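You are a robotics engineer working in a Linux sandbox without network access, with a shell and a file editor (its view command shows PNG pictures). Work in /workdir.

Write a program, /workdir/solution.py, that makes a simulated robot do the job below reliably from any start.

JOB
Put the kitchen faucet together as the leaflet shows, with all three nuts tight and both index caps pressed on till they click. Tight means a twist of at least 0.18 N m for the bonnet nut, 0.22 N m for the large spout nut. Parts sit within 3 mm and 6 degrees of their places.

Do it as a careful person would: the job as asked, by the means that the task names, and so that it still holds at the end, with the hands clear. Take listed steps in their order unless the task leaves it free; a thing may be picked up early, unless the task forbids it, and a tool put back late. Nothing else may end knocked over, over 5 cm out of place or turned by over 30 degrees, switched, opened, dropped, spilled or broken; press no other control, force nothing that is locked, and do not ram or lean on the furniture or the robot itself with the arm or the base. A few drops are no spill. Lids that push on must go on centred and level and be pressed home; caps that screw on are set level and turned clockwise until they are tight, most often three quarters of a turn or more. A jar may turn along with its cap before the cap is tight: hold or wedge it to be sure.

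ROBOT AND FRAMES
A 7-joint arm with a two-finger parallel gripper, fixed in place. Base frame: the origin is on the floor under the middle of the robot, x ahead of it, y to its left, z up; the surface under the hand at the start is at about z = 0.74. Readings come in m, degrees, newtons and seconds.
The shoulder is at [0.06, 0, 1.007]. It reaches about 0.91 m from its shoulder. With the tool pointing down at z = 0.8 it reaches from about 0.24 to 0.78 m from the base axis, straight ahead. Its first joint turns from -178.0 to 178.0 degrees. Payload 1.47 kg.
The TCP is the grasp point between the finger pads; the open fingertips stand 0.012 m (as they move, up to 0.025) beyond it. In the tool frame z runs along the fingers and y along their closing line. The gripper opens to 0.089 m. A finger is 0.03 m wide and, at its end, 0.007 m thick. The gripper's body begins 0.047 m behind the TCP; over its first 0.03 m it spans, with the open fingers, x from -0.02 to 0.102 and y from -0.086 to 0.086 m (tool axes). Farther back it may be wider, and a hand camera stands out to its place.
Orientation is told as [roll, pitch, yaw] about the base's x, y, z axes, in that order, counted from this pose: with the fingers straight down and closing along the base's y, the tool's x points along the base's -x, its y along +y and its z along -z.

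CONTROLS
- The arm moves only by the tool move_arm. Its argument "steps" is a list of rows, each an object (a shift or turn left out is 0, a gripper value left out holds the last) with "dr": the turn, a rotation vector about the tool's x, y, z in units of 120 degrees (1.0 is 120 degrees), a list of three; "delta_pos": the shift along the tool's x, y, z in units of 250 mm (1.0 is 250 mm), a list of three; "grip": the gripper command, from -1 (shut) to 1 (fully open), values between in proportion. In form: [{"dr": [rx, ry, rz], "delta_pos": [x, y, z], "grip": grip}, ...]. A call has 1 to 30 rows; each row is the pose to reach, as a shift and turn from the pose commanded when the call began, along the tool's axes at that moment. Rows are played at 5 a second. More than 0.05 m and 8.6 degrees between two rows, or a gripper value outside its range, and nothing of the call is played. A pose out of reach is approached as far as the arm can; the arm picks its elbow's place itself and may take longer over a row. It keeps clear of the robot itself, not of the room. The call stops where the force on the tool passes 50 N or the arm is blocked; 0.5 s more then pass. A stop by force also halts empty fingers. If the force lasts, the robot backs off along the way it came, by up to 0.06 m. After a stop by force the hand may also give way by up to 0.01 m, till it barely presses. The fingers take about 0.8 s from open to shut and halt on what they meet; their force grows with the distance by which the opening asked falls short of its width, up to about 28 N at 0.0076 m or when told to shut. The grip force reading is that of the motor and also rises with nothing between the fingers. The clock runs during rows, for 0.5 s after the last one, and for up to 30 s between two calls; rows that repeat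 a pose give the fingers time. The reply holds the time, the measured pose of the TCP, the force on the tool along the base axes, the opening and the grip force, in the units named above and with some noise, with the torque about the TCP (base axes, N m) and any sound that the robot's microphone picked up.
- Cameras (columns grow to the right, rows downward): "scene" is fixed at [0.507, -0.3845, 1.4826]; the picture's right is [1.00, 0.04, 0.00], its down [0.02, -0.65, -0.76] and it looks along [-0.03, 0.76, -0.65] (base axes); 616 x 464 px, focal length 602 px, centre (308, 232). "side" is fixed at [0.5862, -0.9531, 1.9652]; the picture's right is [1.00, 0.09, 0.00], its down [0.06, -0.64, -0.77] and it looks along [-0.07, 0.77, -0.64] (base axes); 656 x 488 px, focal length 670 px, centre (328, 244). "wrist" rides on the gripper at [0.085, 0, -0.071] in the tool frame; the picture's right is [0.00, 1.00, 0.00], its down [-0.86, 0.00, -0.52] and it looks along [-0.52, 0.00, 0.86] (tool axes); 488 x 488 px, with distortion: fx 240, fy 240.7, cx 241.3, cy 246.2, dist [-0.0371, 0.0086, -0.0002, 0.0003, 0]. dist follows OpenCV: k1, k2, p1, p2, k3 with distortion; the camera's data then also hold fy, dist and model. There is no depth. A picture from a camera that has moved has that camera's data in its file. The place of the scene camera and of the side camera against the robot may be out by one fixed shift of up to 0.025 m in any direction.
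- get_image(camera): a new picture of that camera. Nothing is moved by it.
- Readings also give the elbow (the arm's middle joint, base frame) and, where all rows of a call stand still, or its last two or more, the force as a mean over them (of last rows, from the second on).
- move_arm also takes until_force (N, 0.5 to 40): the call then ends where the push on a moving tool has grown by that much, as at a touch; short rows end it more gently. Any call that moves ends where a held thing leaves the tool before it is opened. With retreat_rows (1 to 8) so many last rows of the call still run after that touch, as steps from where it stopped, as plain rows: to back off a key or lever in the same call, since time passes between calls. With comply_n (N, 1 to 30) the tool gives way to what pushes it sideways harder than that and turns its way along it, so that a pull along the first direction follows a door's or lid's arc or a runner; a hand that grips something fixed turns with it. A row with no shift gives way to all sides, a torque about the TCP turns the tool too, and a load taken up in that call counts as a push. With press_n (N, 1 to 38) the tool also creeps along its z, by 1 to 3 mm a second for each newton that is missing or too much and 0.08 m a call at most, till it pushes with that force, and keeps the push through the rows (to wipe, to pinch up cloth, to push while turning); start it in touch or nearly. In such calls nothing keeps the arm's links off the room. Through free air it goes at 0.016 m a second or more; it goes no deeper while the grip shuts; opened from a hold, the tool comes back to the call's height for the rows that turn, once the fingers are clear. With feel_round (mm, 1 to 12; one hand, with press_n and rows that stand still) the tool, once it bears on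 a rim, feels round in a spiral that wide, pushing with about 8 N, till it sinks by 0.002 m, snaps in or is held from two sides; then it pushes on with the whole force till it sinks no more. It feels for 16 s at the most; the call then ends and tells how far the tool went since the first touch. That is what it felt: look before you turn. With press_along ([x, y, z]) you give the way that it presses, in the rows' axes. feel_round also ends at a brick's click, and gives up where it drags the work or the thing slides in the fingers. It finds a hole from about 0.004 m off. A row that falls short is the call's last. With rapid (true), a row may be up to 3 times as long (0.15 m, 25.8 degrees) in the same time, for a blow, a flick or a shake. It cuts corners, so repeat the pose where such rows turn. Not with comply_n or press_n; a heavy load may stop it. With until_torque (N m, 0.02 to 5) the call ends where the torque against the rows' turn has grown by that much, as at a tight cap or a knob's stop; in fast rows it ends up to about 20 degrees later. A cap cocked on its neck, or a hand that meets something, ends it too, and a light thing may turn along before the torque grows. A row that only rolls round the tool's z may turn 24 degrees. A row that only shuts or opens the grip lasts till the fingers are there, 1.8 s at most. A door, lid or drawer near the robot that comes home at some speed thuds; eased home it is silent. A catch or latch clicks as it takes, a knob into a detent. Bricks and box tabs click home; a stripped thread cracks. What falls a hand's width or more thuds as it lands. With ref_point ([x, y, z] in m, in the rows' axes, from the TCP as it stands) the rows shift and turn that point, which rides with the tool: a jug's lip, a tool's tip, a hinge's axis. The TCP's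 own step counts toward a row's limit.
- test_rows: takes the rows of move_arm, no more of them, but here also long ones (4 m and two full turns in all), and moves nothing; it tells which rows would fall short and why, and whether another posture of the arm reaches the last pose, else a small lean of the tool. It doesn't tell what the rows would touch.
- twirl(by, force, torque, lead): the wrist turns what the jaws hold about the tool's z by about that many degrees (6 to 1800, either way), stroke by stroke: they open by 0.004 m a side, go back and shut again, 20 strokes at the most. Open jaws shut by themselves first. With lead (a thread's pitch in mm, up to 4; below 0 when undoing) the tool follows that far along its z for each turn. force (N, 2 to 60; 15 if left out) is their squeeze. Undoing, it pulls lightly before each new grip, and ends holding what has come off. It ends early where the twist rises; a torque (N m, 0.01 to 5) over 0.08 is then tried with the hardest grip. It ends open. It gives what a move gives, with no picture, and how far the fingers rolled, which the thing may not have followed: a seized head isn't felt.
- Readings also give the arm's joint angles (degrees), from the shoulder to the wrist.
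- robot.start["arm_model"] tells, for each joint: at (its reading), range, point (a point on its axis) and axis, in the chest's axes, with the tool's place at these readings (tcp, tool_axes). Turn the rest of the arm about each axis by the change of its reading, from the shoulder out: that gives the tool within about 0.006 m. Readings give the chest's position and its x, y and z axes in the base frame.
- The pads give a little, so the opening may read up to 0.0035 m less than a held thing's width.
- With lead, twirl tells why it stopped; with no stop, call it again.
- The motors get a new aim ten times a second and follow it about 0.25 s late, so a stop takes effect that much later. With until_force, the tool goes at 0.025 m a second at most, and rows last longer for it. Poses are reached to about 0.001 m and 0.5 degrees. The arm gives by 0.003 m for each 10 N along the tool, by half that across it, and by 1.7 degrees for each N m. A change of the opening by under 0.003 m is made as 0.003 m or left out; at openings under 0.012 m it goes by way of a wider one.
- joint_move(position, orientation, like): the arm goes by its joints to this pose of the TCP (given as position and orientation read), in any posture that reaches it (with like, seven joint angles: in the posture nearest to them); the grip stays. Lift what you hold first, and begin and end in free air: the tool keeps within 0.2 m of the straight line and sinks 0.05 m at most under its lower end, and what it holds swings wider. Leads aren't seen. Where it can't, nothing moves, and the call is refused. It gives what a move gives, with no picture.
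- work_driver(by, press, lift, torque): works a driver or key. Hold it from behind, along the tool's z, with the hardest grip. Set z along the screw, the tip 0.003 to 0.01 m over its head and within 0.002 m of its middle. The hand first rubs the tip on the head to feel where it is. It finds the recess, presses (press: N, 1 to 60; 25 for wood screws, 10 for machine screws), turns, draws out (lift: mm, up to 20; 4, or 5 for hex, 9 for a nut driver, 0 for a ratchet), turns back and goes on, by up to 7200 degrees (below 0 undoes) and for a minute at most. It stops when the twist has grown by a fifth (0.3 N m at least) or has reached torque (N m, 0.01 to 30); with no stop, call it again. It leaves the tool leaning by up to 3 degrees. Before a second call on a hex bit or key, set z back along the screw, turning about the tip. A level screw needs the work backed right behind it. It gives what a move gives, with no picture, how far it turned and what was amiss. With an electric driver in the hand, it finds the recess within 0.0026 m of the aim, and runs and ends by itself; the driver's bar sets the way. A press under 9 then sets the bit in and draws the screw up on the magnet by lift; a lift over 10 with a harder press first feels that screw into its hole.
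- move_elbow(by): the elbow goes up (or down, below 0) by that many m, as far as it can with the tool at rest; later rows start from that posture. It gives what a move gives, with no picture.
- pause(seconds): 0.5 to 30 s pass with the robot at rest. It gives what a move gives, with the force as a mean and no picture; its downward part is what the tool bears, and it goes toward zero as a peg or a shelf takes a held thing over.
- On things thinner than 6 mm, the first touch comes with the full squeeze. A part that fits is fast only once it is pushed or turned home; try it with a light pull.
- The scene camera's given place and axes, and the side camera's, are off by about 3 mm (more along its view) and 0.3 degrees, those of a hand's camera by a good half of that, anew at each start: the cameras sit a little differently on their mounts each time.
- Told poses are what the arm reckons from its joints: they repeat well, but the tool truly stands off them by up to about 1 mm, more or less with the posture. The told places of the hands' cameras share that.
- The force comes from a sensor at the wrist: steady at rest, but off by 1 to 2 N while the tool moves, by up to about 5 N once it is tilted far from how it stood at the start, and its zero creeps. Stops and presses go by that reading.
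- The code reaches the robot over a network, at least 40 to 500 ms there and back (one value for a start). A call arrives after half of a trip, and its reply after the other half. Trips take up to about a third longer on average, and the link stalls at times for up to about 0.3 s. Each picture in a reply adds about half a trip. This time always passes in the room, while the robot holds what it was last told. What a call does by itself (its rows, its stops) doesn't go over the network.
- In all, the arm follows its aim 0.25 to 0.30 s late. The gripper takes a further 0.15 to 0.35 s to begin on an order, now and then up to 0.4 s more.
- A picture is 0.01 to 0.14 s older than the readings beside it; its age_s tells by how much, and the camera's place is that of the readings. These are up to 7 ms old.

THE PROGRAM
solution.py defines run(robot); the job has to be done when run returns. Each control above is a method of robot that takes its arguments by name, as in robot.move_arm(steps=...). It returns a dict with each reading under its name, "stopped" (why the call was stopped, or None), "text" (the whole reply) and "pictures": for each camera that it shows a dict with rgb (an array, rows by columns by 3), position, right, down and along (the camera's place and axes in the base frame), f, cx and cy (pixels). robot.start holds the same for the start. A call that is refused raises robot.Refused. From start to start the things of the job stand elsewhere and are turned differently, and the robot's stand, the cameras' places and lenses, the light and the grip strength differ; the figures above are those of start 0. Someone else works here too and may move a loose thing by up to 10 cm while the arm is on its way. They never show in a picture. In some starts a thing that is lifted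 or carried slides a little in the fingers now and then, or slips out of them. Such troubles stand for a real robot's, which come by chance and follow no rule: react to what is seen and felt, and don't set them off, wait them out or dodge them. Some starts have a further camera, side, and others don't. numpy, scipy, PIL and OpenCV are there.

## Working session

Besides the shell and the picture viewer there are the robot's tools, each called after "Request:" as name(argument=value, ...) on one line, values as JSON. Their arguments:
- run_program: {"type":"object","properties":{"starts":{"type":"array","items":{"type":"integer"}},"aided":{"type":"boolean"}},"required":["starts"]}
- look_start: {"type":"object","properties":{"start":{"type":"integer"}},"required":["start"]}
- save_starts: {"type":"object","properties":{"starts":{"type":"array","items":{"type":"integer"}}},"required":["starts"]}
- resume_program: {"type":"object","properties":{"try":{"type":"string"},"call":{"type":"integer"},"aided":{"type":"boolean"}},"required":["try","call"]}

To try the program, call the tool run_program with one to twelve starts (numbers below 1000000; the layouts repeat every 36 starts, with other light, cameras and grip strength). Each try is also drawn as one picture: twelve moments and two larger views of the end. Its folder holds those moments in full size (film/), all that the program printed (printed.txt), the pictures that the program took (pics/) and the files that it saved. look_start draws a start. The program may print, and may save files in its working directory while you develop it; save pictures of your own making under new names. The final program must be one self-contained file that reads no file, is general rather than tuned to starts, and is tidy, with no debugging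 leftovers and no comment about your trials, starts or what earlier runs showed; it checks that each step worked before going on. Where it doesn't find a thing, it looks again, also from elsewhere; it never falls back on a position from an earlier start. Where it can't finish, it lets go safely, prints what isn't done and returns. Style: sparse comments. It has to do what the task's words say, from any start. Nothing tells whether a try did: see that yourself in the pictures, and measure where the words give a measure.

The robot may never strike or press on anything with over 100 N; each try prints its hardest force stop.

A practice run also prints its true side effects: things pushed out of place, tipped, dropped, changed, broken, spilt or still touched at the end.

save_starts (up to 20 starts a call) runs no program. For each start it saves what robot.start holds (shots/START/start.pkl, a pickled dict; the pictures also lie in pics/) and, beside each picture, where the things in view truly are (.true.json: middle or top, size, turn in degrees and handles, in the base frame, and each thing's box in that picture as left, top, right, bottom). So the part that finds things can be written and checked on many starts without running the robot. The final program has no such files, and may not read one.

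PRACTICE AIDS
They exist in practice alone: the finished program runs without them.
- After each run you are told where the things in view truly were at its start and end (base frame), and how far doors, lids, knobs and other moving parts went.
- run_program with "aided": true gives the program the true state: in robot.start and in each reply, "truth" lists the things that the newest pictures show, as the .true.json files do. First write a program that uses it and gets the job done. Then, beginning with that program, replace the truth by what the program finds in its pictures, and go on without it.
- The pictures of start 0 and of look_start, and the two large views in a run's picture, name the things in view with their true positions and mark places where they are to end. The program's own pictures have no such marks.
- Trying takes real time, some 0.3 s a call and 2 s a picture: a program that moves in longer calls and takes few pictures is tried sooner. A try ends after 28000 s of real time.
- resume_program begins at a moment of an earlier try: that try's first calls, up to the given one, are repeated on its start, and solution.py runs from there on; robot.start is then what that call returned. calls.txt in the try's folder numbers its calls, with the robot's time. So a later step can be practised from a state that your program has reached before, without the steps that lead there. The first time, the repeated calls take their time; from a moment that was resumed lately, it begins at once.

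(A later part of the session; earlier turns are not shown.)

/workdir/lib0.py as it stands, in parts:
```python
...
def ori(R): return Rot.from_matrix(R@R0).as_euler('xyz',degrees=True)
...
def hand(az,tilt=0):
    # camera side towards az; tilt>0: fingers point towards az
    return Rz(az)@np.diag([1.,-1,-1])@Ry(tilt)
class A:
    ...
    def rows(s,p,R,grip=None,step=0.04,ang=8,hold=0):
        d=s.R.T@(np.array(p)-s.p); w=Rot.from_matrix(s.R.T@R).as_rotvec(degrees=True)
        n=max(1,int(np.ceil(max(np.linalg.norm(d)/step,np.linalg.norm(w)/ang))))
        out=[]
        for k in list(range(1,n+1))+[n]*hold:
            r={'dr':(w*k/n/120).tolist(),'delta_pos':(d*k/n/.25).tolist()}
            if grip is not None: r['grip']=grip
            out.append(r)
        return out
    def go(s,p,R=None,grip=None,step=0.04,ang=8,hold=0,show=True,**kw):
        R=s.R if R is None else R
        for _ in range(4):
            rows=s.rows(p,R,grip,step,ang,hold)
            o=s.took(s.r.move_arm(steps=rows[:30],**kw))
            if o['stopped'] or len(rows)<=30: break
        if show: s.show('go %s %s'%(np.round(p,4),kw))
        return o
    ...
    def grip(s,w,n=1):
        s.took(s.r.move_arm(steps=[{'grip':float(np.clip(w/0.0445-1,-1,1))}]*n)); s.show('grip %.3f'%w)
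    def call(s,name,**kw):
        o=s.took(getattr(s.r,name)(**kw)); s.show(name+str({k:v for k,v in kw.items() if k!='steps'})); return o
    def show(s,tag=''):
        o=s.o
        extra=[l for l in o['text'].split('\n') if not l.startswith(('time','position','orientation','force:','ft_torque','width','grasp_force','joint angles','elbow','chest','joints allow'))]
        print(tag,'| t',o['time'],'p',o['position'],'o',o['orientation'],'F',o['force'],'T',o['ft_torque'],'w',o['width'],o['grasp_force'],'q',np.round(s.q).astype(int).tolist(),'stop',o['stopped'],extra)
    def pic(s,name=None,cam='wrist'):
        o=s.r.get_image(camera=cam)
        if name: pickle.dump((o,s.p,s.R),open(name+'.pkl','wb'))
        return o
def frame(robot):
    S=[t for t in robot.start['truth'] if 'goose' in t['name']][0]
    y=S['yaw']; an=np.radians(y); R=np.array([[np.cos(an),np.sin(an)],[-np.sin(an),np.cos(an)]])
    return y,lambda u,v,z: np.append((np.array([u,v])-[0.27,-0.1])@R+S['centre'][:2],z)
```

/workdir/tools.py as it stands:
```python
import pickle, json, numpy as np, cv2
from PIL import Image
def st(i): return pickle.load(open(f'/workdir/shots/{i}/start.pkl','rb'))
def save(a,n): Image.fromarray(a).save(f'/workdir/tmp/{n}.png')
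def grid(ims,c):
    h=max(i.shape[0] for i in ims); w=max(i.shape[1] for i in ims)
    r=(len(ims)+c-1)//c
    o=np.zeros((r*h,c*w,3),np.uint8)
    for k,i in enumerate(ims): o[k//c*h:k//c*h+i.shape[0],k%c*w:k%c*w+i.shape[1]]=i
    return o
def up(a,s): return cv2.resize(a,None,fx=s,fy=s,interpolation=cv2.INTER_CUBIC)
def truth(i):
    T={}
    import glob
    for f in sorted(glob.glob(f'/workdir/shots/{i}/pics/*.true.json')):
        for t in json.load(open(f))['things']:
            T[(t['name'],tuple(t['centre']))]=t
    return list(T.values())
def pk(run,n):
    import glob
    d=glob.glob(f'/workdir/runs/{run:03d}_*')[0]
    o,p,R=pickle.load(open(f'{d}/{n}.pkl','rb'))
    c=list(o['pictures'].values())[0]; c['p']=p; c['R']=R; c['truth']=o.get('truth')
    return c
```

View /workdir/tmp/a.png

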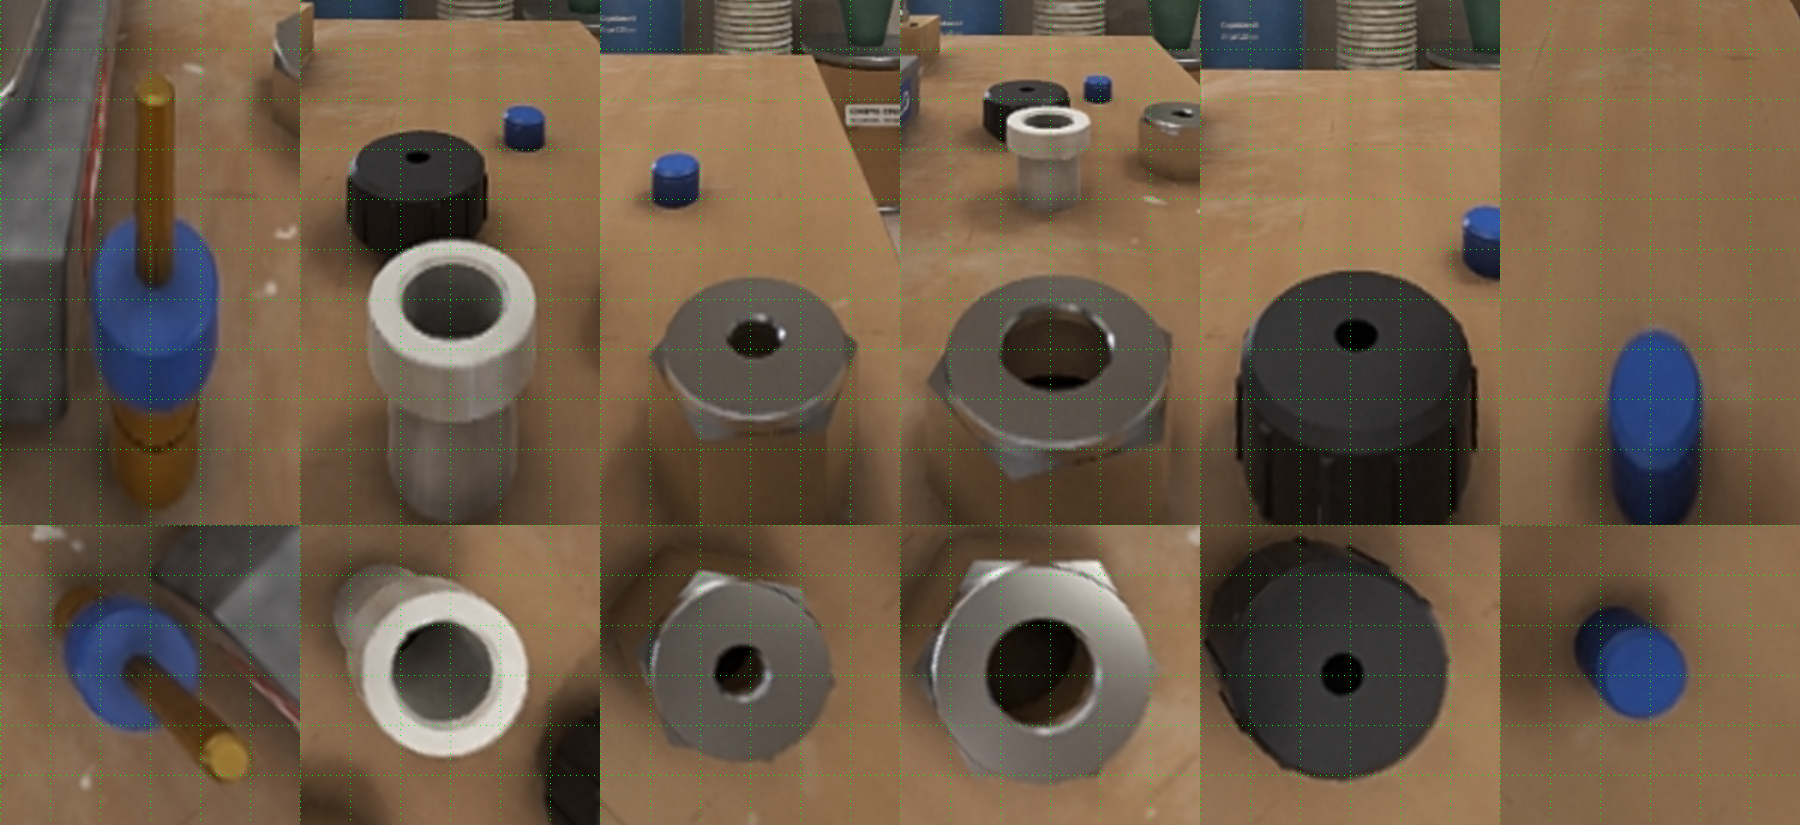

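View /workdir/tmp/b.png

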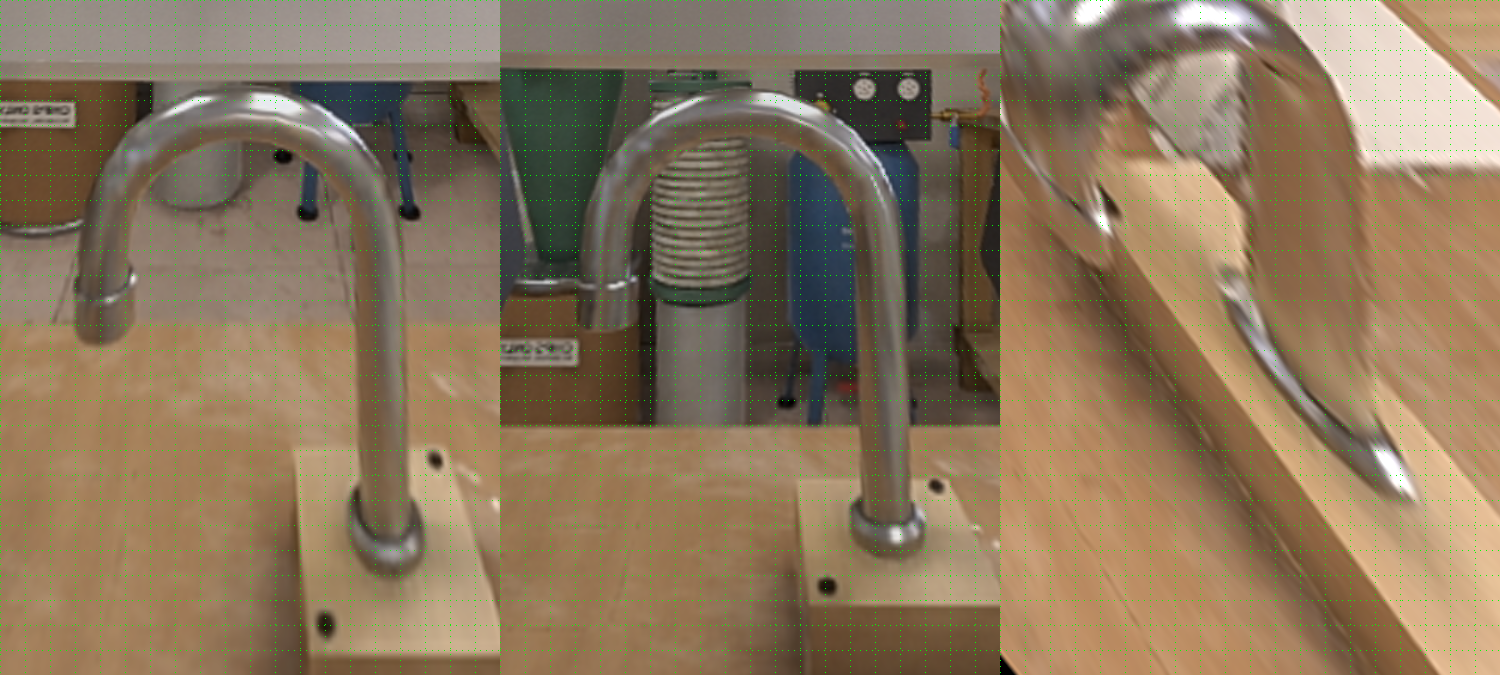

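```bash
cd /workdir; cat >> lib0.py <<'E'
def tip(w): return 0.012+np.sqrt(0.055**2-(w/2-0.009)**2)-0.04204
def tr(a,name,near=None):
    T=[t for t in a.pic()['truth'] if name in t['name']]
    print('   truth',[(t['name'],t['centre'],t['yaw'],t['tilt'],t['foot_top_z']) for t in T])
E
cat > solution.py <<'E'
import sys; sys.path.insert(0,'/workdir')
from lib0 import *
HOT,MID,COLD=np.array([0.4689,0.3994]),np.array([0.5406,0.3275]),np.array([0.6124,0.2556])
def run(robot):
    a=A(robot)
    y,W=frame(robot)
    T={t['name']+('2' if t['centre'][1]<0.2 and t['name'] in('bonnet nut','faucet knob') else ''):t for t in robot.start['truth']}
    p=W(0,-0.2,1.0); az=np.degrees(np.arctan2(p[1],p[0]-.06))
    a.call('joint_move',position=p.tolist(),orientation=ori(hand(y+90)).tolist(),like=[az,0,0,100,0,90,0])
    for k in range(3): a.call('move_arm',steps=[{}]*2)
    a.call('pause',seconds=2)
    for k in range(6): a.call('move_arm',steps=[{'delta_pos':[0,0.0003/.25,0]}]*2)
    for k in range(4): a.call('move_arm',steps=[{'delta_pos':[0,-0.001/.25,0]}]*2)
    for k in range(4): a.call('move_arm',steps=[{'delta_pos':[0,0,0.002/.25]}]*2)
    for k in range(4): a.call('move_arm',steps=[{'dr':[0.2/120,0,0]}]*2)
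    def pick(n,w,tipz,az):
        c=T[n]['centre']
        a.go([a.p[0],a.p[1],0.92],show=False)
        a.go([c[0],c[1],0.92],hand(az),grip=(w+.02)/.0445-1,show=False)
        a.go([c[0],c[1],tipz+tip(w)+.02],hand(az),hold=1)
        a.go([c[0],c[1],tipz+tip(w)],hand(az),until_force=5)
        a.grip(0); a.pic(n+'_g')
        a.go([c[0],c[1],0.92],hand(az),hold=1); a.pic(n+'_h'); tr(a,n.rstrip('2'))
    def put(n,w,xy,z0,z1):
        a.go([*xy,0.92],hand(y+90),show=False)
        a.go([*xy,z0+.004],hand(y+90),hold=1)
        a.go([*xy,z0+.003],hand(y+90),hold=1); a.pic(n+'_a')
        a.go([*xy,z1-.004],hand(y+90),until_force=6,step=.003); a.pic(n+'_b'); tr(a,n.rstrip('2'))
    def free(w):
        a.grip(w+.015); a.go(a.p+[0,0,.06],hold=1)
    for n,xy,az in(('hot cartridge',HOT,y+90),('cold cartridge',COLD,y+110)):
        pick(n,.026,.768,az)
        z=.768+tip(.026)+.075
        put(n,.026,xy,z,z-.025); free(.026); a.pic(n+'_c'); tr(a,n)
    n='spout bushing'
    pick(n,.033,.763,y+90); z=.763+tip(.033)+.075
    put(n,.033,MID,z,z-.021); free(.033); a.pic(n+'_c'); tr(a,n)
    n='bonnet nut2'
    pick(n,.037,.745,T[n]['yaw']+90); z=.745+tip(.037)+.075
    a.go([*COLD,0.93],hand(y+90),show=False)
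    a.go([*COLD,z+.05],hand(y+90),hold=1);a.go([*COLD,z+.03],hand(y+90),hold=1); a.pic(n+'_a')
    a.go([*COLD,z-.01],hand(y+90),until_force=6,step=.003); a.pic(n+'_b'); tr(a,'bonnet')
    a.call('twirl',by=360,force=20,lead=1.5,torque=0.25); a.pic(n+'_c'); tr(a,'bonnet')
    a.call('twirl',by=720,force=20,lead=1.5,torque=0.25); a.pic(n+'_d'); tr(a,'bonnet')
E
```

```text
(no output)
```

Request:
run_program(starts=[0], aided=true)

```text
start 0: the program ran to its end; ended at 187 s after 105 calls; force stops 0; side effects: none; picture: runs/006_start0/film.png
truly, at the start (base frame, m): hot cartridge middle [0.434, 0.635, 0.777], turned -82.0 degrees; faucet knob middle [0.247, 0.4, 0.752], turned -109.0 degrees; cold cartridge middle [0.389, 0.391, 0.777], turned -98.0 degrees; faucet knob middle [0.546, 0.166, 0.752], turned 4.0 degrees; spout bushing middle [0.484, 0.208, 0.756], turned 122.0 degrees; gooseneck spout middle [0.71, 0.101, 0.852], turned -45.0 degrees; bonnet nut middle [0.417, 0.547, 0.752], turned -176.0 degrees; hot index cap middle [0.306, 0.603, 0.747], turned 79.0 degrees; bonnet nut middle [0.464, 0.14, 0.752], turned -40.0 degrees; cold index cap middle [0.56, 0.09, 0.747], turned -165.0 degrees; large spout nut middle [0.405, 0.283, 0.751], turned -150.0 degrees; faucet leaflet middle [0.677, 0.431, 0.873], turned -45.0 degrees
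truly, at the end (base frame, m): hot cartridge middle [0.434, 0.635, 0.777], turned -82.0 degrees; faucet knob middle [0.247, 0.4, 0.752], turned -109.0 degrees; cold cartridge middle [0.613, 0.256, 0.845], turned -118.0 degrees; faucet knob middle [0.546, 0.166, 0.752], turned 4.0 degrees; spout bushing middle [0.542, 0.418, 0.76], turned -125.0 degrees; gooseneck spout middle [0.71, 0.101, 0.852], turned -45.0 degrees; bonnet nut middle [0.417, 0.547, 0.752], turned -176.0 degrees; hot index cap middle [0.306, 0.603, 0.747], turned 79.0 degrees; bonnet nut middle [0.612, 0.257, 0.835], turned -45.0 degrees; cold index cap middle [0.56, 0.09, 0.747], turned -165.0 degrees; large spout nut middle [0.405, 0.283, 0.751], turned -150.0 degrees; faucet leaflet middle [0.677, 0.432, 0.873], turned -45.0 degrees
truly, parts that move: vise jaw slides from 0 (shut) to 33 (open) mm: 0 at the start, 0 to 0 on the way, 0 at the end
 0.7691] o [0.3, 0.0, -130.3] F [0.5, 0.0, 0.3] T [0.0, 0.06, 0.02] w 0.0573 0.1 q [22, 14, -3, 138, 1, 28, -31] stop None []
grip 0.000 | t 102.5 p [0.464, 0.1395, 0.7692] o [0.3, 0.0, -130.3] F [0.2, 0.1, 0.3] T [-0.01, 0.01, 0.01] w 0.0369 27.9 q [22, 14, -3, 138, 1, 28, -31] stop None ['mean force: [0.27, 0.17, 0.19]']
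go [0.464 0.14  0.92 ] {} | t 104.5 p [0.4637, 0.1397, 0.9209] o [0.0, 0.0, -129.8] F [0.1, 0.2, -0.1] T [-0.03, 0.02, 0.0] w 0.0369 28.1 q [22, -5, -3, 130, 0, 55, -31] stop None []
   truth [('bonnet nut', [0.417, 0.547, 0.752], -176.0, 0, [0.74, 0.764]), ('bonnet nut', [0.464, 0.14, 0.903], -40.0, 0, [0.891, 0.915])]
go [0.6124 0.2556 0.8941] {} | t 108.0 p [0.6118, 0.2561, 0.894] o [0.1, 0.0, -134.9] F [0.2, 0.1, -0.2] T [-0.03, 0.03, 0.01] w 0.0369 27.7 q [27, 30, -3, 88, 2, 62, -21] stop None []
go [0.6124 0.2556 0.8741] {} | t 109.2 p [0.6122, 0.256, 0.8747] o [0.1, 0.0, -134.9] F [0.2, 0.3, 0.0] T [-0.05, 0.03, 0.0] w 0.0369 27.6 q [27, 32, -2, 89, 2, 59, -21] stop None []
go [0.6124 0.2556 0.8341] {'until_force': 6} | t 112.3 p [0.6139, 0.2561, 0.8522] o [0.1, 0.0, -135.4] F [0.3, 0.1, 0.5] T [-0.01, 0.01, 0.0] w 0.0369 28.2 q [27, 34, -2, 90, 2, 57, -21] stop stopped in row 11: the force on the tool changed by as much as was asked; the commanded pose now lies on the row's line, as far along as the tool got ["stopped in row 11: the force on the tool changed by as much as was asked; the commanded pose now lies on the row's line, as far along as the tool got"]
   truth [('bonnet nut', [0.417, 0.547, 0.752], -176.0, 0, [0.74, 0.764]), ('bonnet nut', [0.614, 0.256, 0.835], -46.0, 0, [0.823, 0.847])]
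twirl{'by': 360, 'force': 20, 'lead': 1.5, 'torque': 0.25} | t 133.5 p [0.6129, 0.255, 0.853] o [0.1, -0.2, 45.0] F [0.0, -0.2, 0.5] T [0.04, 0.0, 0.01] w 0.0552 0.2 q [46, 36, -27, 90, 19, 58, 148] stop None ['mean force: [0.06, 0.26, 0.42]', 'fingers rolled: 360.0', 'strokes: 3']
   truth [('bonnet nut', [0.417, 0.547, 0.752], -176.0, 0, [0.74, 0.764]), ('bonnet nut', [0.613, 0.255, 0.835], -45.0, 1, [0.822, 0.847])]
twirl{'by': 720, 'force': 20, 'lead': 1.5, 'torque': 0.25} | t 186.8 p [0.6118, 0.2574, 0.8528] o [0.3, -0.8, 44.7] F [0.1, -0.2, 0.2] T [0.02, 0.0, 0.01] w 0.0552 0.1 q [42, 35, -22, 91, 15, 57, 151] stop None ['mean force: [0.03, -0.06, 0.47]', 'fingers rolled: 720.0', 'strokes: 5']
   truth [('bonnet nut', [0.417, 0.547, 0.752], -176.0, 0, [0.74, 0.764]), ('bonnet nut', [0.612, 0.257, 0.835], -45.0, 1, [0.822, 0.847])]
```

```bash
cd /workdir; cat runs/006*/printed.txt | sed 's/stop None \[\]//; s/ q \[[^]]*\]//; s/, /,/g' | cut -c1-420
```

```text
joint_move{'position': [0.44837049096097736,0.22120815280171308,1.0],'orientation': [0.0,0.0,-135.0],'like': [np.float64(29.66498371016173),0,0,100,0,90,0]} | t 3.1 p [0.4484,0.2212,1.0002] o [-0.2,0.1,-134.9] F [0.1,0.0,-0.1] T [0.0,0.01,0.01] w 0.0888 0.0 
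move_arm{} | t 4.2 p [0.4484,0.2212,1.0001] o [-0.2,0.2,-134.8] F [0.2,0.1,-0.1] T [-0.02,0.04,0.0] w 0.0888 0.0 stop None ['mean force: [0.25,0.2,0.06]']
move_arm{} | t 5.3 p [0.4484,0.2212,1.0001] o [-0.2,0.2,-134.8] F [0.2,0.0,0.1] T [-0.01,0.04,0.01] w 0.0888 0.0 stop None ['mean force: [0.26,0.18,0.05]']
move_arm{} | t 6.5 p [0.4484,0.2212,1.0001] o [-0.2,0.2,-134.8] F [0.1,0.0,0.1] T [0.0,0.02,0.01] w 0.0888 0.0 stop None ['mean force: [0.24,0.18,0.04]']
pause{'seconds': 2} | t 9.2 p [0.4484,0.2212,1.0001] o [-0.2,0.2,-134.8] F [0.0,0.3,0.1] T [-0.06,0.01,0.01] w 0.0888 0.0 stop None ['mean force: [0.24,0.18,0.06]']
move_arm{} | t 10.3 p [0.4484,0.2212,1.0001] o [-0.2,0.2,-134.8] F [0.1,0.1,0.2] T [-0.02,0.01,0.0] w 0.0888 0.1 
move_arm{} | t 11.4 p [0.4484,0.2212,1.0001] o [-0.2,0.2,-134.8] F [0.4,0.1,0.1] T [-0.02,0.07,0.01] w 0.0888 0.1 
move_arm{} | t 12.6 p [0.4484,0.2212,1.0001] o [-0.2,0.2,-134.8] F [0.4,0.4,-0.2] T [-0.06,0.06,0.01] w 0.0888 0.1 
move_arm{} | t 13.7 p [0.4495,0.22,1.0001] o [-0.2,0.2,-134.8] F [0.4,0.1,0.2] T [-0.01,0.05,0.01] w 0.0888 0.0 
move_arm{} | t 14.8 p [0.4495,0.22,1.0001] o [-0.2,0.2,-134.8] F [0.5,0.0,-0.1] T [0.0,0.07,0.0] w 0.0888 0.0 
move_arm{} | t 15.9 p [0.4495,0.22,1.0001] o [-0.2,0.2,-134.8] F [0.3,0.3,0.1] T [-0.04,0.04,0.0] w 0.0888 0.1 
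move_arm{} | t 17.0 p [0.4495,0.22,1.0001] o [-0.2,0.2,-134.8] F [0.4,0.1,0.1] T [-0.02,0.07,0.0] w 0.0888 0.0 
move_arm{} | t 18.1 p [0.4482,0.2212,1.0001] o [-0.2,0.2,-134.8] F [0.3,0.1,0.1] T [-0.03,0.04,0.0] w 0.0888 0.0 
move_arm{} | t 19.3 p [0.447,0.2221,1.0] o [-0.2,0.2,-134.8] F [0.3,-0.1,0.2] T [0.01,0.04,0.0] w 0.0888 0.1 
move_arm{} | t 20.4 p [0.4471,0.2221,1.0] o [-0.2,0.2,-134.8] F [0.0,0.0,-0.2] T [0.01,0.0,0.0] w 0.0888 0.0 
move_arm{} | t 21.5 p [0.4471,0.2232,0.998] o [-0.2,0.1,-134.8] F [0.5,0.2,0.2] T [-0.03,0.07,0.0] w 0.0888 0.1 
move_arm{} | t 22.7 p [0.4469,0.2233,0.9959] o [-0.2,0.1,-134.8] F [0.2,0.1,-0.1] T [-0.02,0.02,0.0] w 0.0888 0.0 
move_arm{} | t 23.8 p [0.4472,0.2232,0.9938] o [-0.2,0.1,-134.8] F [0.3,0.2,0.0] T [-0.03,0.05,0.0] w 0.0888 0.1 
move_arm{} | t 24.9 p [0.4473,0.223,0.9921] o [-0.2,0.2,-134.8] F [0.0,0.3,0.5] T [-0.05,0.0,0.0] w 0.0888 0.1 
move_arm{} | t 26.1 p [0.4473,0.223,0.9921] o [-0.2,0.2,-134.8] F [0.4,0.2,0.3] T [-0.03,0.06,0.01] w 0.0888 0.0 
move_arm{} | t 27.2 p [0.4472,0.223,0.9921] o [-0.2,0.2,-134.8] F [0.2,0.0,0.1] T [-0.01,0.03,0.01] w 0.0888 0.0 
move_arm{} | t 28.3 p [0.4471,0.2229,0.992] o [-0.5,-0.2,-134.8] F [0.2,0.0,0.3] T [0.0,0.03,0.0] w 0.0888 0.0 
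move_arm{} | t 29.4 p [0.4471,0.2228,0.992] o [-0.9,0.1,-134.8] F [0.5,-0.3,0.1] T [0.04,0.08,0.0] w 0.0888 0.0 
go [0.434  0.635  0.8128] {} | t 35.7 p [0.4347,0.6043,0.8936] o [0.0,0.1,-135.4] F [0.3,0.0,0.1] T [0.0,0.04,0.01] w 0.0459 0.1 stop None ['out of reach,approached as far as the arm can: row 1 (row 1: the arm is stretched; short by 0.01 m and 0.0 degrees)']
go [0.434  0.635  0.7928] {'until_force': 5} | t 37.5 p [0.4338,0.6102,0.8711] o [0.0,0.1,-134.9] F [0.2,0.3,0.0] T [-0.05,0.03,0.01] w 0.0459 0.2 stop None ['out of reach,approached as far as the arm can: row 1 (row 1: the arm is stretched; short by 0.012 m and 0.0 degrees)']
grip 0.000 | t 39.7 p [0.4339,0.6102,0.8711] o [0.0,0.1,-134.9] F [0.3,0.0,0.3] T [-0.01,0.05,0.01] w 0.0 22.7 stop None ['mean force: [0.2,0.21,0.3]']
go [0.434 0.635 0.92 ] {} | t 41.1 p [0.433,0.6104,0.8723] o [0.0,0.1,-134.9] F [0.1,0.2,0.1] T [-0.03,0.01,0.0] w 0.0 22.5 stop None ['out of reach,approached as far as the arm can: row 1 (row 1: the arm is stretched; short by 0.026 m and 0.0 degrees)']
   truth [('hot cartridge',[0.434,0.635,0.777],-82.0,0,[0.74,0.814])]
go [0.4689 0.3994 0.8718] {} | t 45.8 p [0.468,0.3995,0.8714] o [0.0,0.0,-135.4] F [0.3,0.3,0.3] T [-0.05,0.04,-0.01] w 0.0 22.8 
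go [0.4689 0.3994 0.8708] {} | t 47.0 p [0.4693,0.3994,0.8715] o [0.0,0.0,-134.9] F [0.2,0.2,0.0] T [-0.03,0.02,0.0] w 0.0 22.8 
go [0.4689 0.3994 0.8388] {'until_force': 6} | t 50.4 p [0.4687,0.3992,0.8426] o [0.0,0.0,-134.9] F [-0.3,-0.2,0.8] T [-0.02,0.01,0.0] w 0.0 22.9 stop stopped in row 11: the force on the tool changed by as much as was asked; the commanded pose now lies on the row's line,as far along as the tool got ["stopped in row 11: the force on the tool changed by as much as was asked; the commanded pose now lies on the row's lin
   truth [('hot cartridge',[0.434,0.635,0.777],-82.0,0,[0.74,0.814])]
grip 0.041 | t 52.5 p [0.4688,0.3991,0.8427] o [0.0,0.0,-134.9] F [0.3,0.2,-0.2] T [-0.04,0.04,0.0] w 0.0408 0.1 stop None ['mean force: [0.28,0.07,0.4]']
go [0.4688 0.3991 0.9027] {} | t 53.9 p [0.4694,0.399,0.9027] o [0.0,0.1,-134.9] F [0.1,0.0,0.1] T [0.0,0.01,0.0] w 0.0408 0.1 
   truth [('hot cartridge',[0.434,0.635,0.777],-82.0,0,[0.74,0.814])]
go [0.389  0.391  0.8128] {} | t 58.3 p [0.3889,0.3899,0.8126] o [-0.2,-0.2,-115.2] F [0.1,-0.2,-0.1] T [0.02,0.02,0.0] w 0.0459 0.1 
go [0.389  0.391  0.7928] {'until_force': 5} | t 59.9 p [0.3892,0.3911,0.7995] o [0.4,0.1,-114.8] F [0.0,0.2,0.7] T [-0.04,0.0,0.01] w 0.0459 0.0 stop stopped in row 1: the force on the tool changed by as much as was asked; the commanded pose now lies on the row's line,as far along as the tool got ["stopped in row 1: the force on the tool changed by as much as was asked; the commanded pose now lies on the row's line,
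grip 0.000 | t 61.7 p [0.3893,0.3914,0.801] o [0.1,0.1,-114.8] F [0.3,0.2,3.1] T [-0.03,-0.01,0.01] w 0.0081 27.5 stop None ['mean force: [0.52,0.01,2.31]']
go [0.389 0.391 0.92 ] {} | t 63.5 p [0.3888,0.3904,0.9182] o [0.1,0.0,-114.9] F [0.4,0.0,-0.2] T [0.0,0.06,0.0] w 0.0081 28.4 
   truth [('cold cartridge',[0.389,0.39,0.894],-97.0,0,[0.857,0.931])]
go [0.6124 0.2556 0.8718] {} | t 67.6 p [0.6129,0.2566,0.8754] o [-0.3,0.3,-135.3] F [-1.7,0.4,4.7] T [-0.05,0.12,0.01] w 0.0081 27.9 
go [0.6124 0.2556 0.8708] {} | t 68.7 p [0.6131,0.2567,0.8746] o [0.0,0.4,-134.7] F [-1.7,0.7,8.9] T [-0.01,0.18,0.01] w 0.0081 27.9 
go [0.6124 0.2556 0.8388] {'until_force': 6} | t 70.5 p [0.6133,0.2568,0.8694] o [0.0,0.2,-134.7] F [1.7,2.5,-2.3] T [0.07,-0.01,0.01] w 0.0081 28.1 stop stopped in row 4: the force on the tool changed by as much as was asked; the commanded pose now lies on the row's line,as far along as the tool got ["stopped in row 4: the force on the tool changed by as much as was asked; the commanded pose now lies on the row's li
   truth [('cold cartridge',[0.613,0.257,0.845],-117.0,0,[0.808,0.882])]
grip 0.041 | t 72.5 p [0.6121,0.2551,0.8705] o [0.0,-0.3,-134.8] F [0.3,0.2,0.3] T [-0.03,0.04,0.0] w 0.0408 0.1 stop None ['mean force: [0.76,0.74,-0.48]']
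go [0.6121 0.2551 0.9305] {} | t 73.8 p [0.6124,0.2545,0.9307] o [0.0,-0.2,-134.8] F [0.1,0.2,0.0] T [-0.04,0.01,0.01] w 0.0408 0.0 
   truth [('cold cartridge',[0.613,0.257,0.845],-117.0,1,[0.808,0.882])]
go [0.484  0.208  0.8074] {} | t 78.4 p [0.4843,0.2082,0.8073] o [0.0,-0.4,-134.8] F [0.5,0.2,0.3] T [-0.03,0.08,0.01] w 0.0528 0.1 
go [0.484  0.208  0.7874] {'until_force': 5} | t 80.0 p [0.484,0.2082,0.7878] o [-0.1,0.3,-135.3] F [0.0,0.1,0.1] T [-0.01,0.02,0.0] w 0.0528 0.1 
grip 0.000 | t 81.5 p [0.4841,0.2082,0.7881] o [0.0,0.4,-135.3] F [0.2,0.1,0.4] T [-0.02,0.02,-0.01] w 0.0333 28.1 stop None ['mean force: [0.26,0.05,0.31]']
go [0.484 0.208 0.92 ] {} | t 83.5 p [0.4847,0.208,0.9203] o [0.0,-0.3,-134.8] F [0.3,0.1,-0.4] T [-0.02,0.05,0.0] w 0.0333 27.9 
   truth [('spout bushing',[0.485,0.208,0.888],122.0,1,[0.872,0.904])]
go [0.5406 0.3275 0.8664] {} | t 87.7 p [0.5406,0.3277,0.866] o [-0.1,-0.1,-134.9] F [0.2,0.1,0.5] T [0.0,0.03,0.0] w 0.0333 28.1 
go [0.5406 0.3275 0.8654] {} | t 89.6 p [0.5408,0.3278,0.866] o [-0.1,0.0,-134.9] F [0.3,0.2,1.5] T [-0.02,0.02,0.0] w 0.0333 28.2 
go [0.5406 0.3275 0.8374] {'until_force': 6} | t 91.2 p [0.5409,0.328,0.8659] o [-0.1,-0.1,-134.9] F [0.1,-0.1,0.6] T [0.03,-0.04,0.0] w 0.0327 28.0 stop stopped in row 3: the force on the tool changed by as much as was asked; the commanded pose now lies on the row's line,as far along as the tool got ["stopped in row 3: the force on the tool changed by as much as was asked; the commanded pose now lies on the row's li
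   truth [('spout bushing',[0.541,0.327,0.834],121.0,2,[0.817,0.851])]
grip 0.048 | t 93.0 p [0.5408,0.3279,0.8659] o [-0.1,-0.1,-134.9] F [-0.2,-0.2,0.0] T [0.02,-0.04,0.0] w 0.048 0.1 stop None ['mean force: [0.05,-0.14,0.17]']
go [0.5408 0.3279 0.9259] {} | t 94.4 p [0.54,0.3279,0.9259] o [-0.1,-0.1,-134.9] F [0.1,0.1,0.1] T [-0.02,0.03,0.0] w 0.048 0.0 
   truth [('spout bushing',[0.542,0.418,0.76],-125.0,89,[0.736,0.784])]
go [0.464  0.14   0.7891] {} | t 99.7 p [0.4642,0.1394,0.7892] o [-0.1,-0.3,-129.8] F [0.3,0.2,0.4] T [-0.03,0.04,0.01] w 0.0573 0.0 
go [0.464  0.14   0.7691] {'until_force': 5} | t 101.2 p [0.4638,0.1399,0.7691] o [0.3,0.0,-130.3] F [0.5,0.0,0.3] T [0.0,0.06,0.02] w 0.0573 0.1 
grip 0.000 | t 102.5 p [0.464,0.1395,0.7692] o [0.3,0.0,-130.3] F [0.2,0.1,0.3] T [-0.01,0.01,0.01] w 0.0369 27.9 stop None ['mean force: [0.27,0.17,0.19]']
go [0.464 0.14  0.92 ] {} | t 104.5 p [0.4637,0.1397,0.9209] o [0.0,0.0,-129.8] F [0.1,0.2,-0.1] T [-0.03,0.02,0.0] w 0.0369 28.1 
   truth [('bonnet nut',[0.417,0.547,0.752],-176.0,0,[0.74,0.764]),('bonnet nut',[0.464,0.14,0.903],-40.0,0,[0.891,0.915])]
go [0.6124 0.2556 0.8941] {} | t 108.0 p [0.6118,0.2561,0.894] o [0.1,0.0,-134.9] F [0.2,0.1,-0.2] T [-0.03,0.03,0.01] w 0.0369 27.7 
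go [0.6124 0.2556 0.8741] {} | t 109.2 p [0.6122,0.256,0.8747] o [0.1,0.0,-134.9] F [0.2,0.3,0.0] T [-0.05,0.03,0.0] w 0.0369 27.6 
go [0.6124 0.2556 0.8341] {'until_force': 6} | t 112.3 p [0.6139,0.2561,0.8522] o [0.1,0.0,-135.4] F [0.3,0.1,0.5] T [-0.01,0.01,0.0] w 0.0369 28.2 stop stopped in row 11: the force on the tool changed by as much as was asked; the commanded pose now lies on the row's line,as far along as the tool got ["stopped in row 11: the force on the tool changed by as much as was asked; the commanded pose now lies on the row's l
   truth [('bonnet nut',[0.417,0.547,0.752],-176.0,0,[0.74,0.764]),('bonnet nut',[0.614,0.256,0.835],-46.0,0,[0.823,0.847])]
twirl{'by': 360,'force': 20,'lead': 1.5,'torque': 0.25} | t 133.5 p [0.6129,0.255,0.853] o [0.1,-0.2,45.0] F [0.0,-0.2,0.5] T [0.04,0.0,0.01] w 0.0552 0.2 stop None ['mean force: [0.06,0.26,0.42]','fingers rolled: 360.0','strokes: 3']
   truth [('bonnet nut',[0.417,0.547,0.752],-176.0,0,[0.74,0.764]),('bonnet nut',[0.613,0.255,0.835],-45.0,1,[0.822,0.847])]
twirl{'by': 720,'force': 20,'lead': 1.5,'torque': 0.25} | t 186.8 p [0.6118,0.2574,0.8528] o [0.3,-0.8,44.7] F [0.1,-0.2,0.2] T [0.02,0.0,0.01] w 0.0552 0.1 stop None ['mean force: [0.03,-0.06,0.47]','fingers rolled: 720.0','strokes: 5']
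   truth [('bonnet nut',[0.417,0.547,0.752],-176.0,0,[0.74,0.764]),('bonnet nut',[0.612,0.257,0.835],-45.0,1,[0.822,0.847])]
```

```bash
cd /workdir; python3 -c "
from tools import *
save(grid([up(pk(6,n)['rgb'][150:420,110:380],1.4) for n in ['cold cartridge_g','cold cartridge_h','cold cartridge_b','cold cartridge_c','spout bushing_g','spout bushing_h','spout bushing_a','spout bushing_b','bonnet nut2_g','bonnet nut2_h','bonnet nut2_b','bonnet nut2_d']],4),'a')
"; grep -n . runs/006*/calls.txt | tr '\n' ' ' | cut -c1-100
```

```text
1:1 3.1 s joint_move 2:2 4.2 s move_arm 3:3 5.3 s move_arm 4:4 6.5 s move_arm 5:5 9.2 s pause 6:6 10
```

View /workdir/tmp/a.png

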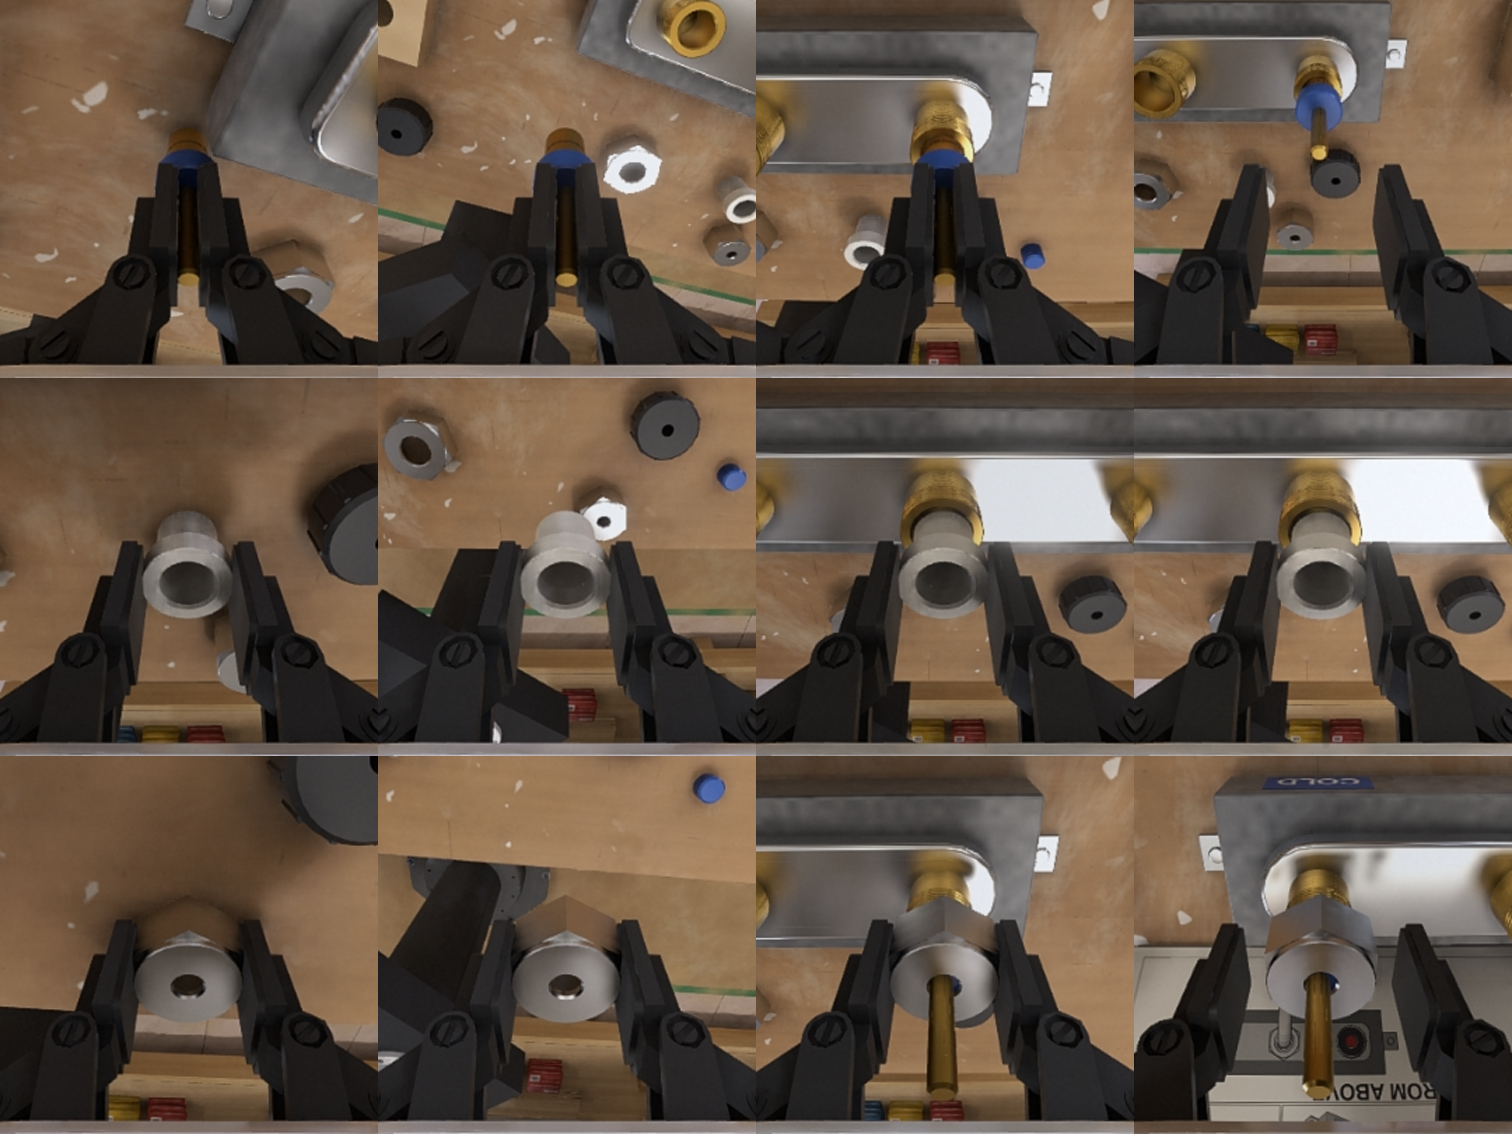

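```bash
cd /workdir; python3 - <<'E'
s=open('lib0.py').read()
s=s.replace("""'stop',o['stopped'],extra)""","""[e[:260].replace("; the commanded pose now lies on the row's line, as far along as the tool got",'').replace('the force on the tool changed by as much as was asked','TOUCH') for e in extra])""")
s=s.replace(""",'q',np.round(s.q).astype(int).tolist()""",'')
open('lib0.py','w').write(s)
E
cat > solution.py <<'E'
import sys; sys.path.insert(0,'/workdir')
from lib0 import *
HOT,MID,COLD=np.array([0.4689,0.3994]),np.array([0.5406,0.3275]),np.array([0.6124,0.2556])
def run(robot):
    a=A(robot)
    y,W=frame(robot)
    T={t['name']+('2' if t['centre'][1]<0.2 and t['name'] in('bonnet nut','faucet knob') else ''):t for t in robot.start['truth']}
    p=W(0,-0.2,1.0); az=np.degrees(np.arctan2(p[1],p[0]-.06))
    a.call('joint_move',position=p.tolist(),orientation=ori(hand(y+90)).tolist(),like=[az,0,0,100,0,90,0])
    def pick(n,w,tipz,az,tilt=0):
        print('====',n)
        c=np.array(T[n]['centre']); R=hand(az,tilt); c[2]=tipz; c=c-R[:,2]*(tip(w)-(.006 if tilt else 0)); c[2]+=.006 if tilt else 0
        a.go([a.p[0],a.p[1],0.92],show=False)
        a.go([c[0],c[1],0.92],R,grip=(w+.016)/.0445-1,show=False)
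        a.go(c+[0,0,.02],R,hold=1,show=False)
        a.go(c,R,until_force=5)
        a.grip(0); a.pic(n+'_g')
        a.go([c[0],c[1],0.92],R,hold=1,show=False); a.pic(n+'_h'); tr(a,n.rstrip('2'))
        return c-np.r_[T[n]['centre'][:2],.74]
    def put(n,xy,off,z0,R,N=15,fr=3):
        p=np.r_[xy,z0]+off
        a.go([*p[:2],0.93],R,show=False)
        a.go(p+[0,0,.025],R,hold=1); a.pic(n+'_a')
        a.go(p+[0,0,.002],R,hold=1)
        a.call('move_arm',steps=[{}]*5,press_n=N,feel_round=fr,press_along=(a.R.T@[0,0,-1]).tolist()); a.pic(n+'_b'); tr(a,n.rstrip('2'))
    def free(w):
        a.grip(w+.015); a.go(a.p+[0,0,.06],hold=1,show=False)
    n='hot cartridge'; off=pick(n,.026,.769,59,15); put(n,HOT,off,.818,hand(59,15)); free(.026); a.pic(n+'_c'); tr(a,n)
    n='cold cartridge'; off=pick(n,.026,.768,y); put(n,COLD,off,.818,hand(y+90)); free(.026); a.pic(n+'_c'); tr(a,n)
    n='spout bushing'; off=pick(n,.033,.763,y+90); put(n,MID,off,.818,hand(y+90)); free(.033); a.pic(n+'_c'); tr(a,n)
    n='bonnet nut2'; off=pick(n,.037,.745,T[n]['yaw']+90); put(n,COLD,off,.818,hand(y+90),8)
    a.call('twirl',by=360,force=20,lead=1.5,torque=0.25); a.pic(n+'_c'); tr(a,'bonnet')
    a.call('twirl',by=720,force=20,lead=1.5,torque=0.25); a.pic(n+'_d'); tr(a,'bonnet')
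E
cat > pr.sh <<'E'
cat /workdir/runs/$1*/printed.txt | sed 's/, /,/g' | cut -c1-${2:-420}
E
chmod +x pr.sh
```

```text
(no output)
```

Request:
run_program(starts=[0], aided=true)

```text
start 0: the program ran to its end; ended at 203 s after 83 calls; force stops 0; side effects: none; picture: runs/007_start0/film.png
truly, at the start (base frame, m): hot cartridge middle [0.434, 0.635, 0.777], turned -82.0 degrees; faucet knob middle [0.247, 0.4, 0.752], turned -109.0 degrees; cold cartridge middle [0.389, 0.391, 0.777], turned -98.0 degrees; faucet knob middle [0.546, 0.166, 0.752], turned 4.0 degrees; spout bushing middle [0.484, 0.208, 0.756], turned 122.0 degrees; gooseneck spout middle [0.71, 0.101, 0.852], turned -45.0 degrees; bonnet nut middle [0.417, 0.547, 0.752], turned -176.0 degrees; hot index cap middle [0.306, 0.603, 0.747], turned 79.0 degrees; bonnet nut middle [0.464, 0.14, 0.752], turned -40.0 degrees; cold index cap middle [0.56, 0.09, 0.747], turned -165.0 degrees; large spout nut middle [0.405, 0.283, 0.751], turned -150.0 degrees; faucet leaflet middle [0.677, 0.431, 0.873], turned -45.0 degrees
truly, at the end (base frame, m): hot cartridge middle [0.471, 0.402, 0.845], turned -83.0 degrees; faucet knob middle [0.247, 0.4, 0.752], turned -109.0 degrees; cold cartridge middle [0.613, 0.257, 0.838], turned -10.0 degrees; faucet knob middle [0.546, 0.166, 0.752], turned 4.0 degrees; spout bushing middle [0.541, 0.328, 0.812], turned 119.0 degrees; gooseneck spout middle [0.71, 0.101, 0.852], turned -45.0 degrees; bonnet nut middle [0.417, 0.547, 0.752], turned -176.0 degrees; hot index cap middle [0.306, 0.603, 0.747], turned 79.0 degrees; bonnet nut middle [0.613, 0.257, 0.828], turned -45.0 degrees; cold index cap middle [0.56, 0.09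, 0.747], turned -165.0 degrees; large spout nut middle [0.405, 0.283, 0.751], turned -150.0 degrees; faucet leaflet middle [0.677, 0.431, 0.873], turned -45.0 degrees
truly, parts that move: vise jaw slides from 0 (shut) to 33 (open) mm: 0 at the start, 0 to 0 on the way, 0 at the end
 or is held from two sides; the commanded pose is now the measured one']
   truth [('spout bushing', [0.541, 0.328, 0.812], 119.0, 0, [0.796, 0.828])]
grip 0.048 | t 103.5 p [0.5411, 0.3283, 0.8433] o [-0.5, -1.8, -133.8] F [0.0, 0.1, 0.1] T [-0.01, 0.0, 0.01] w 0.0477 0.1 ['mean force: [0.05, 0.16, 0.34]']
   truth [('spout bushing', [0.541, 0.328, 0.812], 119.0, 0, [0.796, 0.828])]
==== bonnet nut2
go [0.464  0.14   0.7691] {'until_force': 5} | t 111.6 p [0.4639, 0.1402, 0.7695] o [0.1, -0.3, -130.2] F [0.3, -0.1, 0.5] T [0.01, 0.05, 0.01] w 0.0525 0.0 []
grip 0.000 | t 113.7 p [0.464, 0.1396, 0.7697] o [0.1, -0.2, -130.2] F [0.0, 0.1, 0.3] T [-0.01, 0.0, 0.01] w 0.0372 27.7 ['mean force: [0.08, 0.08, 0.36]']
   truth [('bonnet nut', [0.417, 0.547, 0.752], -176.0, 0, [0.74, 0.764]), ('bonnet nut', [0.464, 0.14, 0.902], -39.0, 0, [0.89, 0.914])]
go [0.6124 0.2556 0.8721] {} | t 119.4 p [0.6159, 0.2585, 0.8869] o [0.3, 1.2, -135.0] F [-1.0, 0.2, 17.7] T [0.09, -0.04, 0.01] w 0.0372 27.8 []
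go [0.6124 0.2556 0.8491] {} | t 120.8 p [0.6095, 0.2535, 0.8373] o [0.1, -0.8, -135.0] F [3.3, 3.0, 3.7] T [0.02, 0.07, 0.01] w 0.0369 26.3 []
move_arm{'press_n': 8, 'feel_round': 3, 'press_along': [0.01396218033914527, -0.0017451582382867533, 0.9999010010710562]} | t 127.3 p [0.6119, 0.2548, 0.8367] o [-0.7, -1.1, -134.6] F [-0.5, 0.4, 1.6] T [-0.02, 0.01, 0.0] w 0.0369 26.7 ['mean force: [-0.47, 0.9, 8.01]', 'the tool went since the first touch: [0.0025, 0.0013, -0.0006]', 'stopped in row 5: it sank and bears again, or is held from two sides; the commanded pose is now the measured one']
   truth [('bonnet nut', [0.417, 0.547, 0.752], -176.0, 0, [0.74, 0.764]), ('bonnet nut', [0.613, 0.256, 0.829], -45.0, 4, [0.815, 0.842])]
twirl{'by': 360, 'force': 20, 'lead': 1.5, 'torque': 0.25} | t 148.6 p [0.6139, 0.2572, 0.8368] o [0.6, 1.1, 45.1] F [0.1, 0.1, 0.4] T [-0.01, 0.01, 0.0] w 0.0552 0.1 ['mean force: [0.02, 0.22, 0.82]', 'fingers rolled: 360.0', 'strokes: 3']
   truth [('bonnet nut', [0.417, 0.547, 0.752], -176.0, 0, [0.74, 0.764]), ('bonnet nut', [0.613, 0.257, 0.828], -44.0, 1, [0.815, 0.84])]
twirl{'by': 720, 'force': 20, 'lead': 1.5, 'torque': 0.25} | t 202.3 p [0.6129, 0.257, 0.8368] o [0.9, 1.4, 44.9] F [0.0, -0.1, 0.1] T [0.02, 0.0, 0.0] w 0.0549 0.1 ['mean force: [0.22, 0.09, 0.27]', 'fingers rolled: 720.0', 'strokes: 5']
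   truth [('bonnet nut', [0.417, 0.547, 0.752], -176.0, 0, [0.74, 0.764]), ('bonnet nut', [0.613, 0.257, 0.828], -45.0, 1, [0.815, 0.84])]
```

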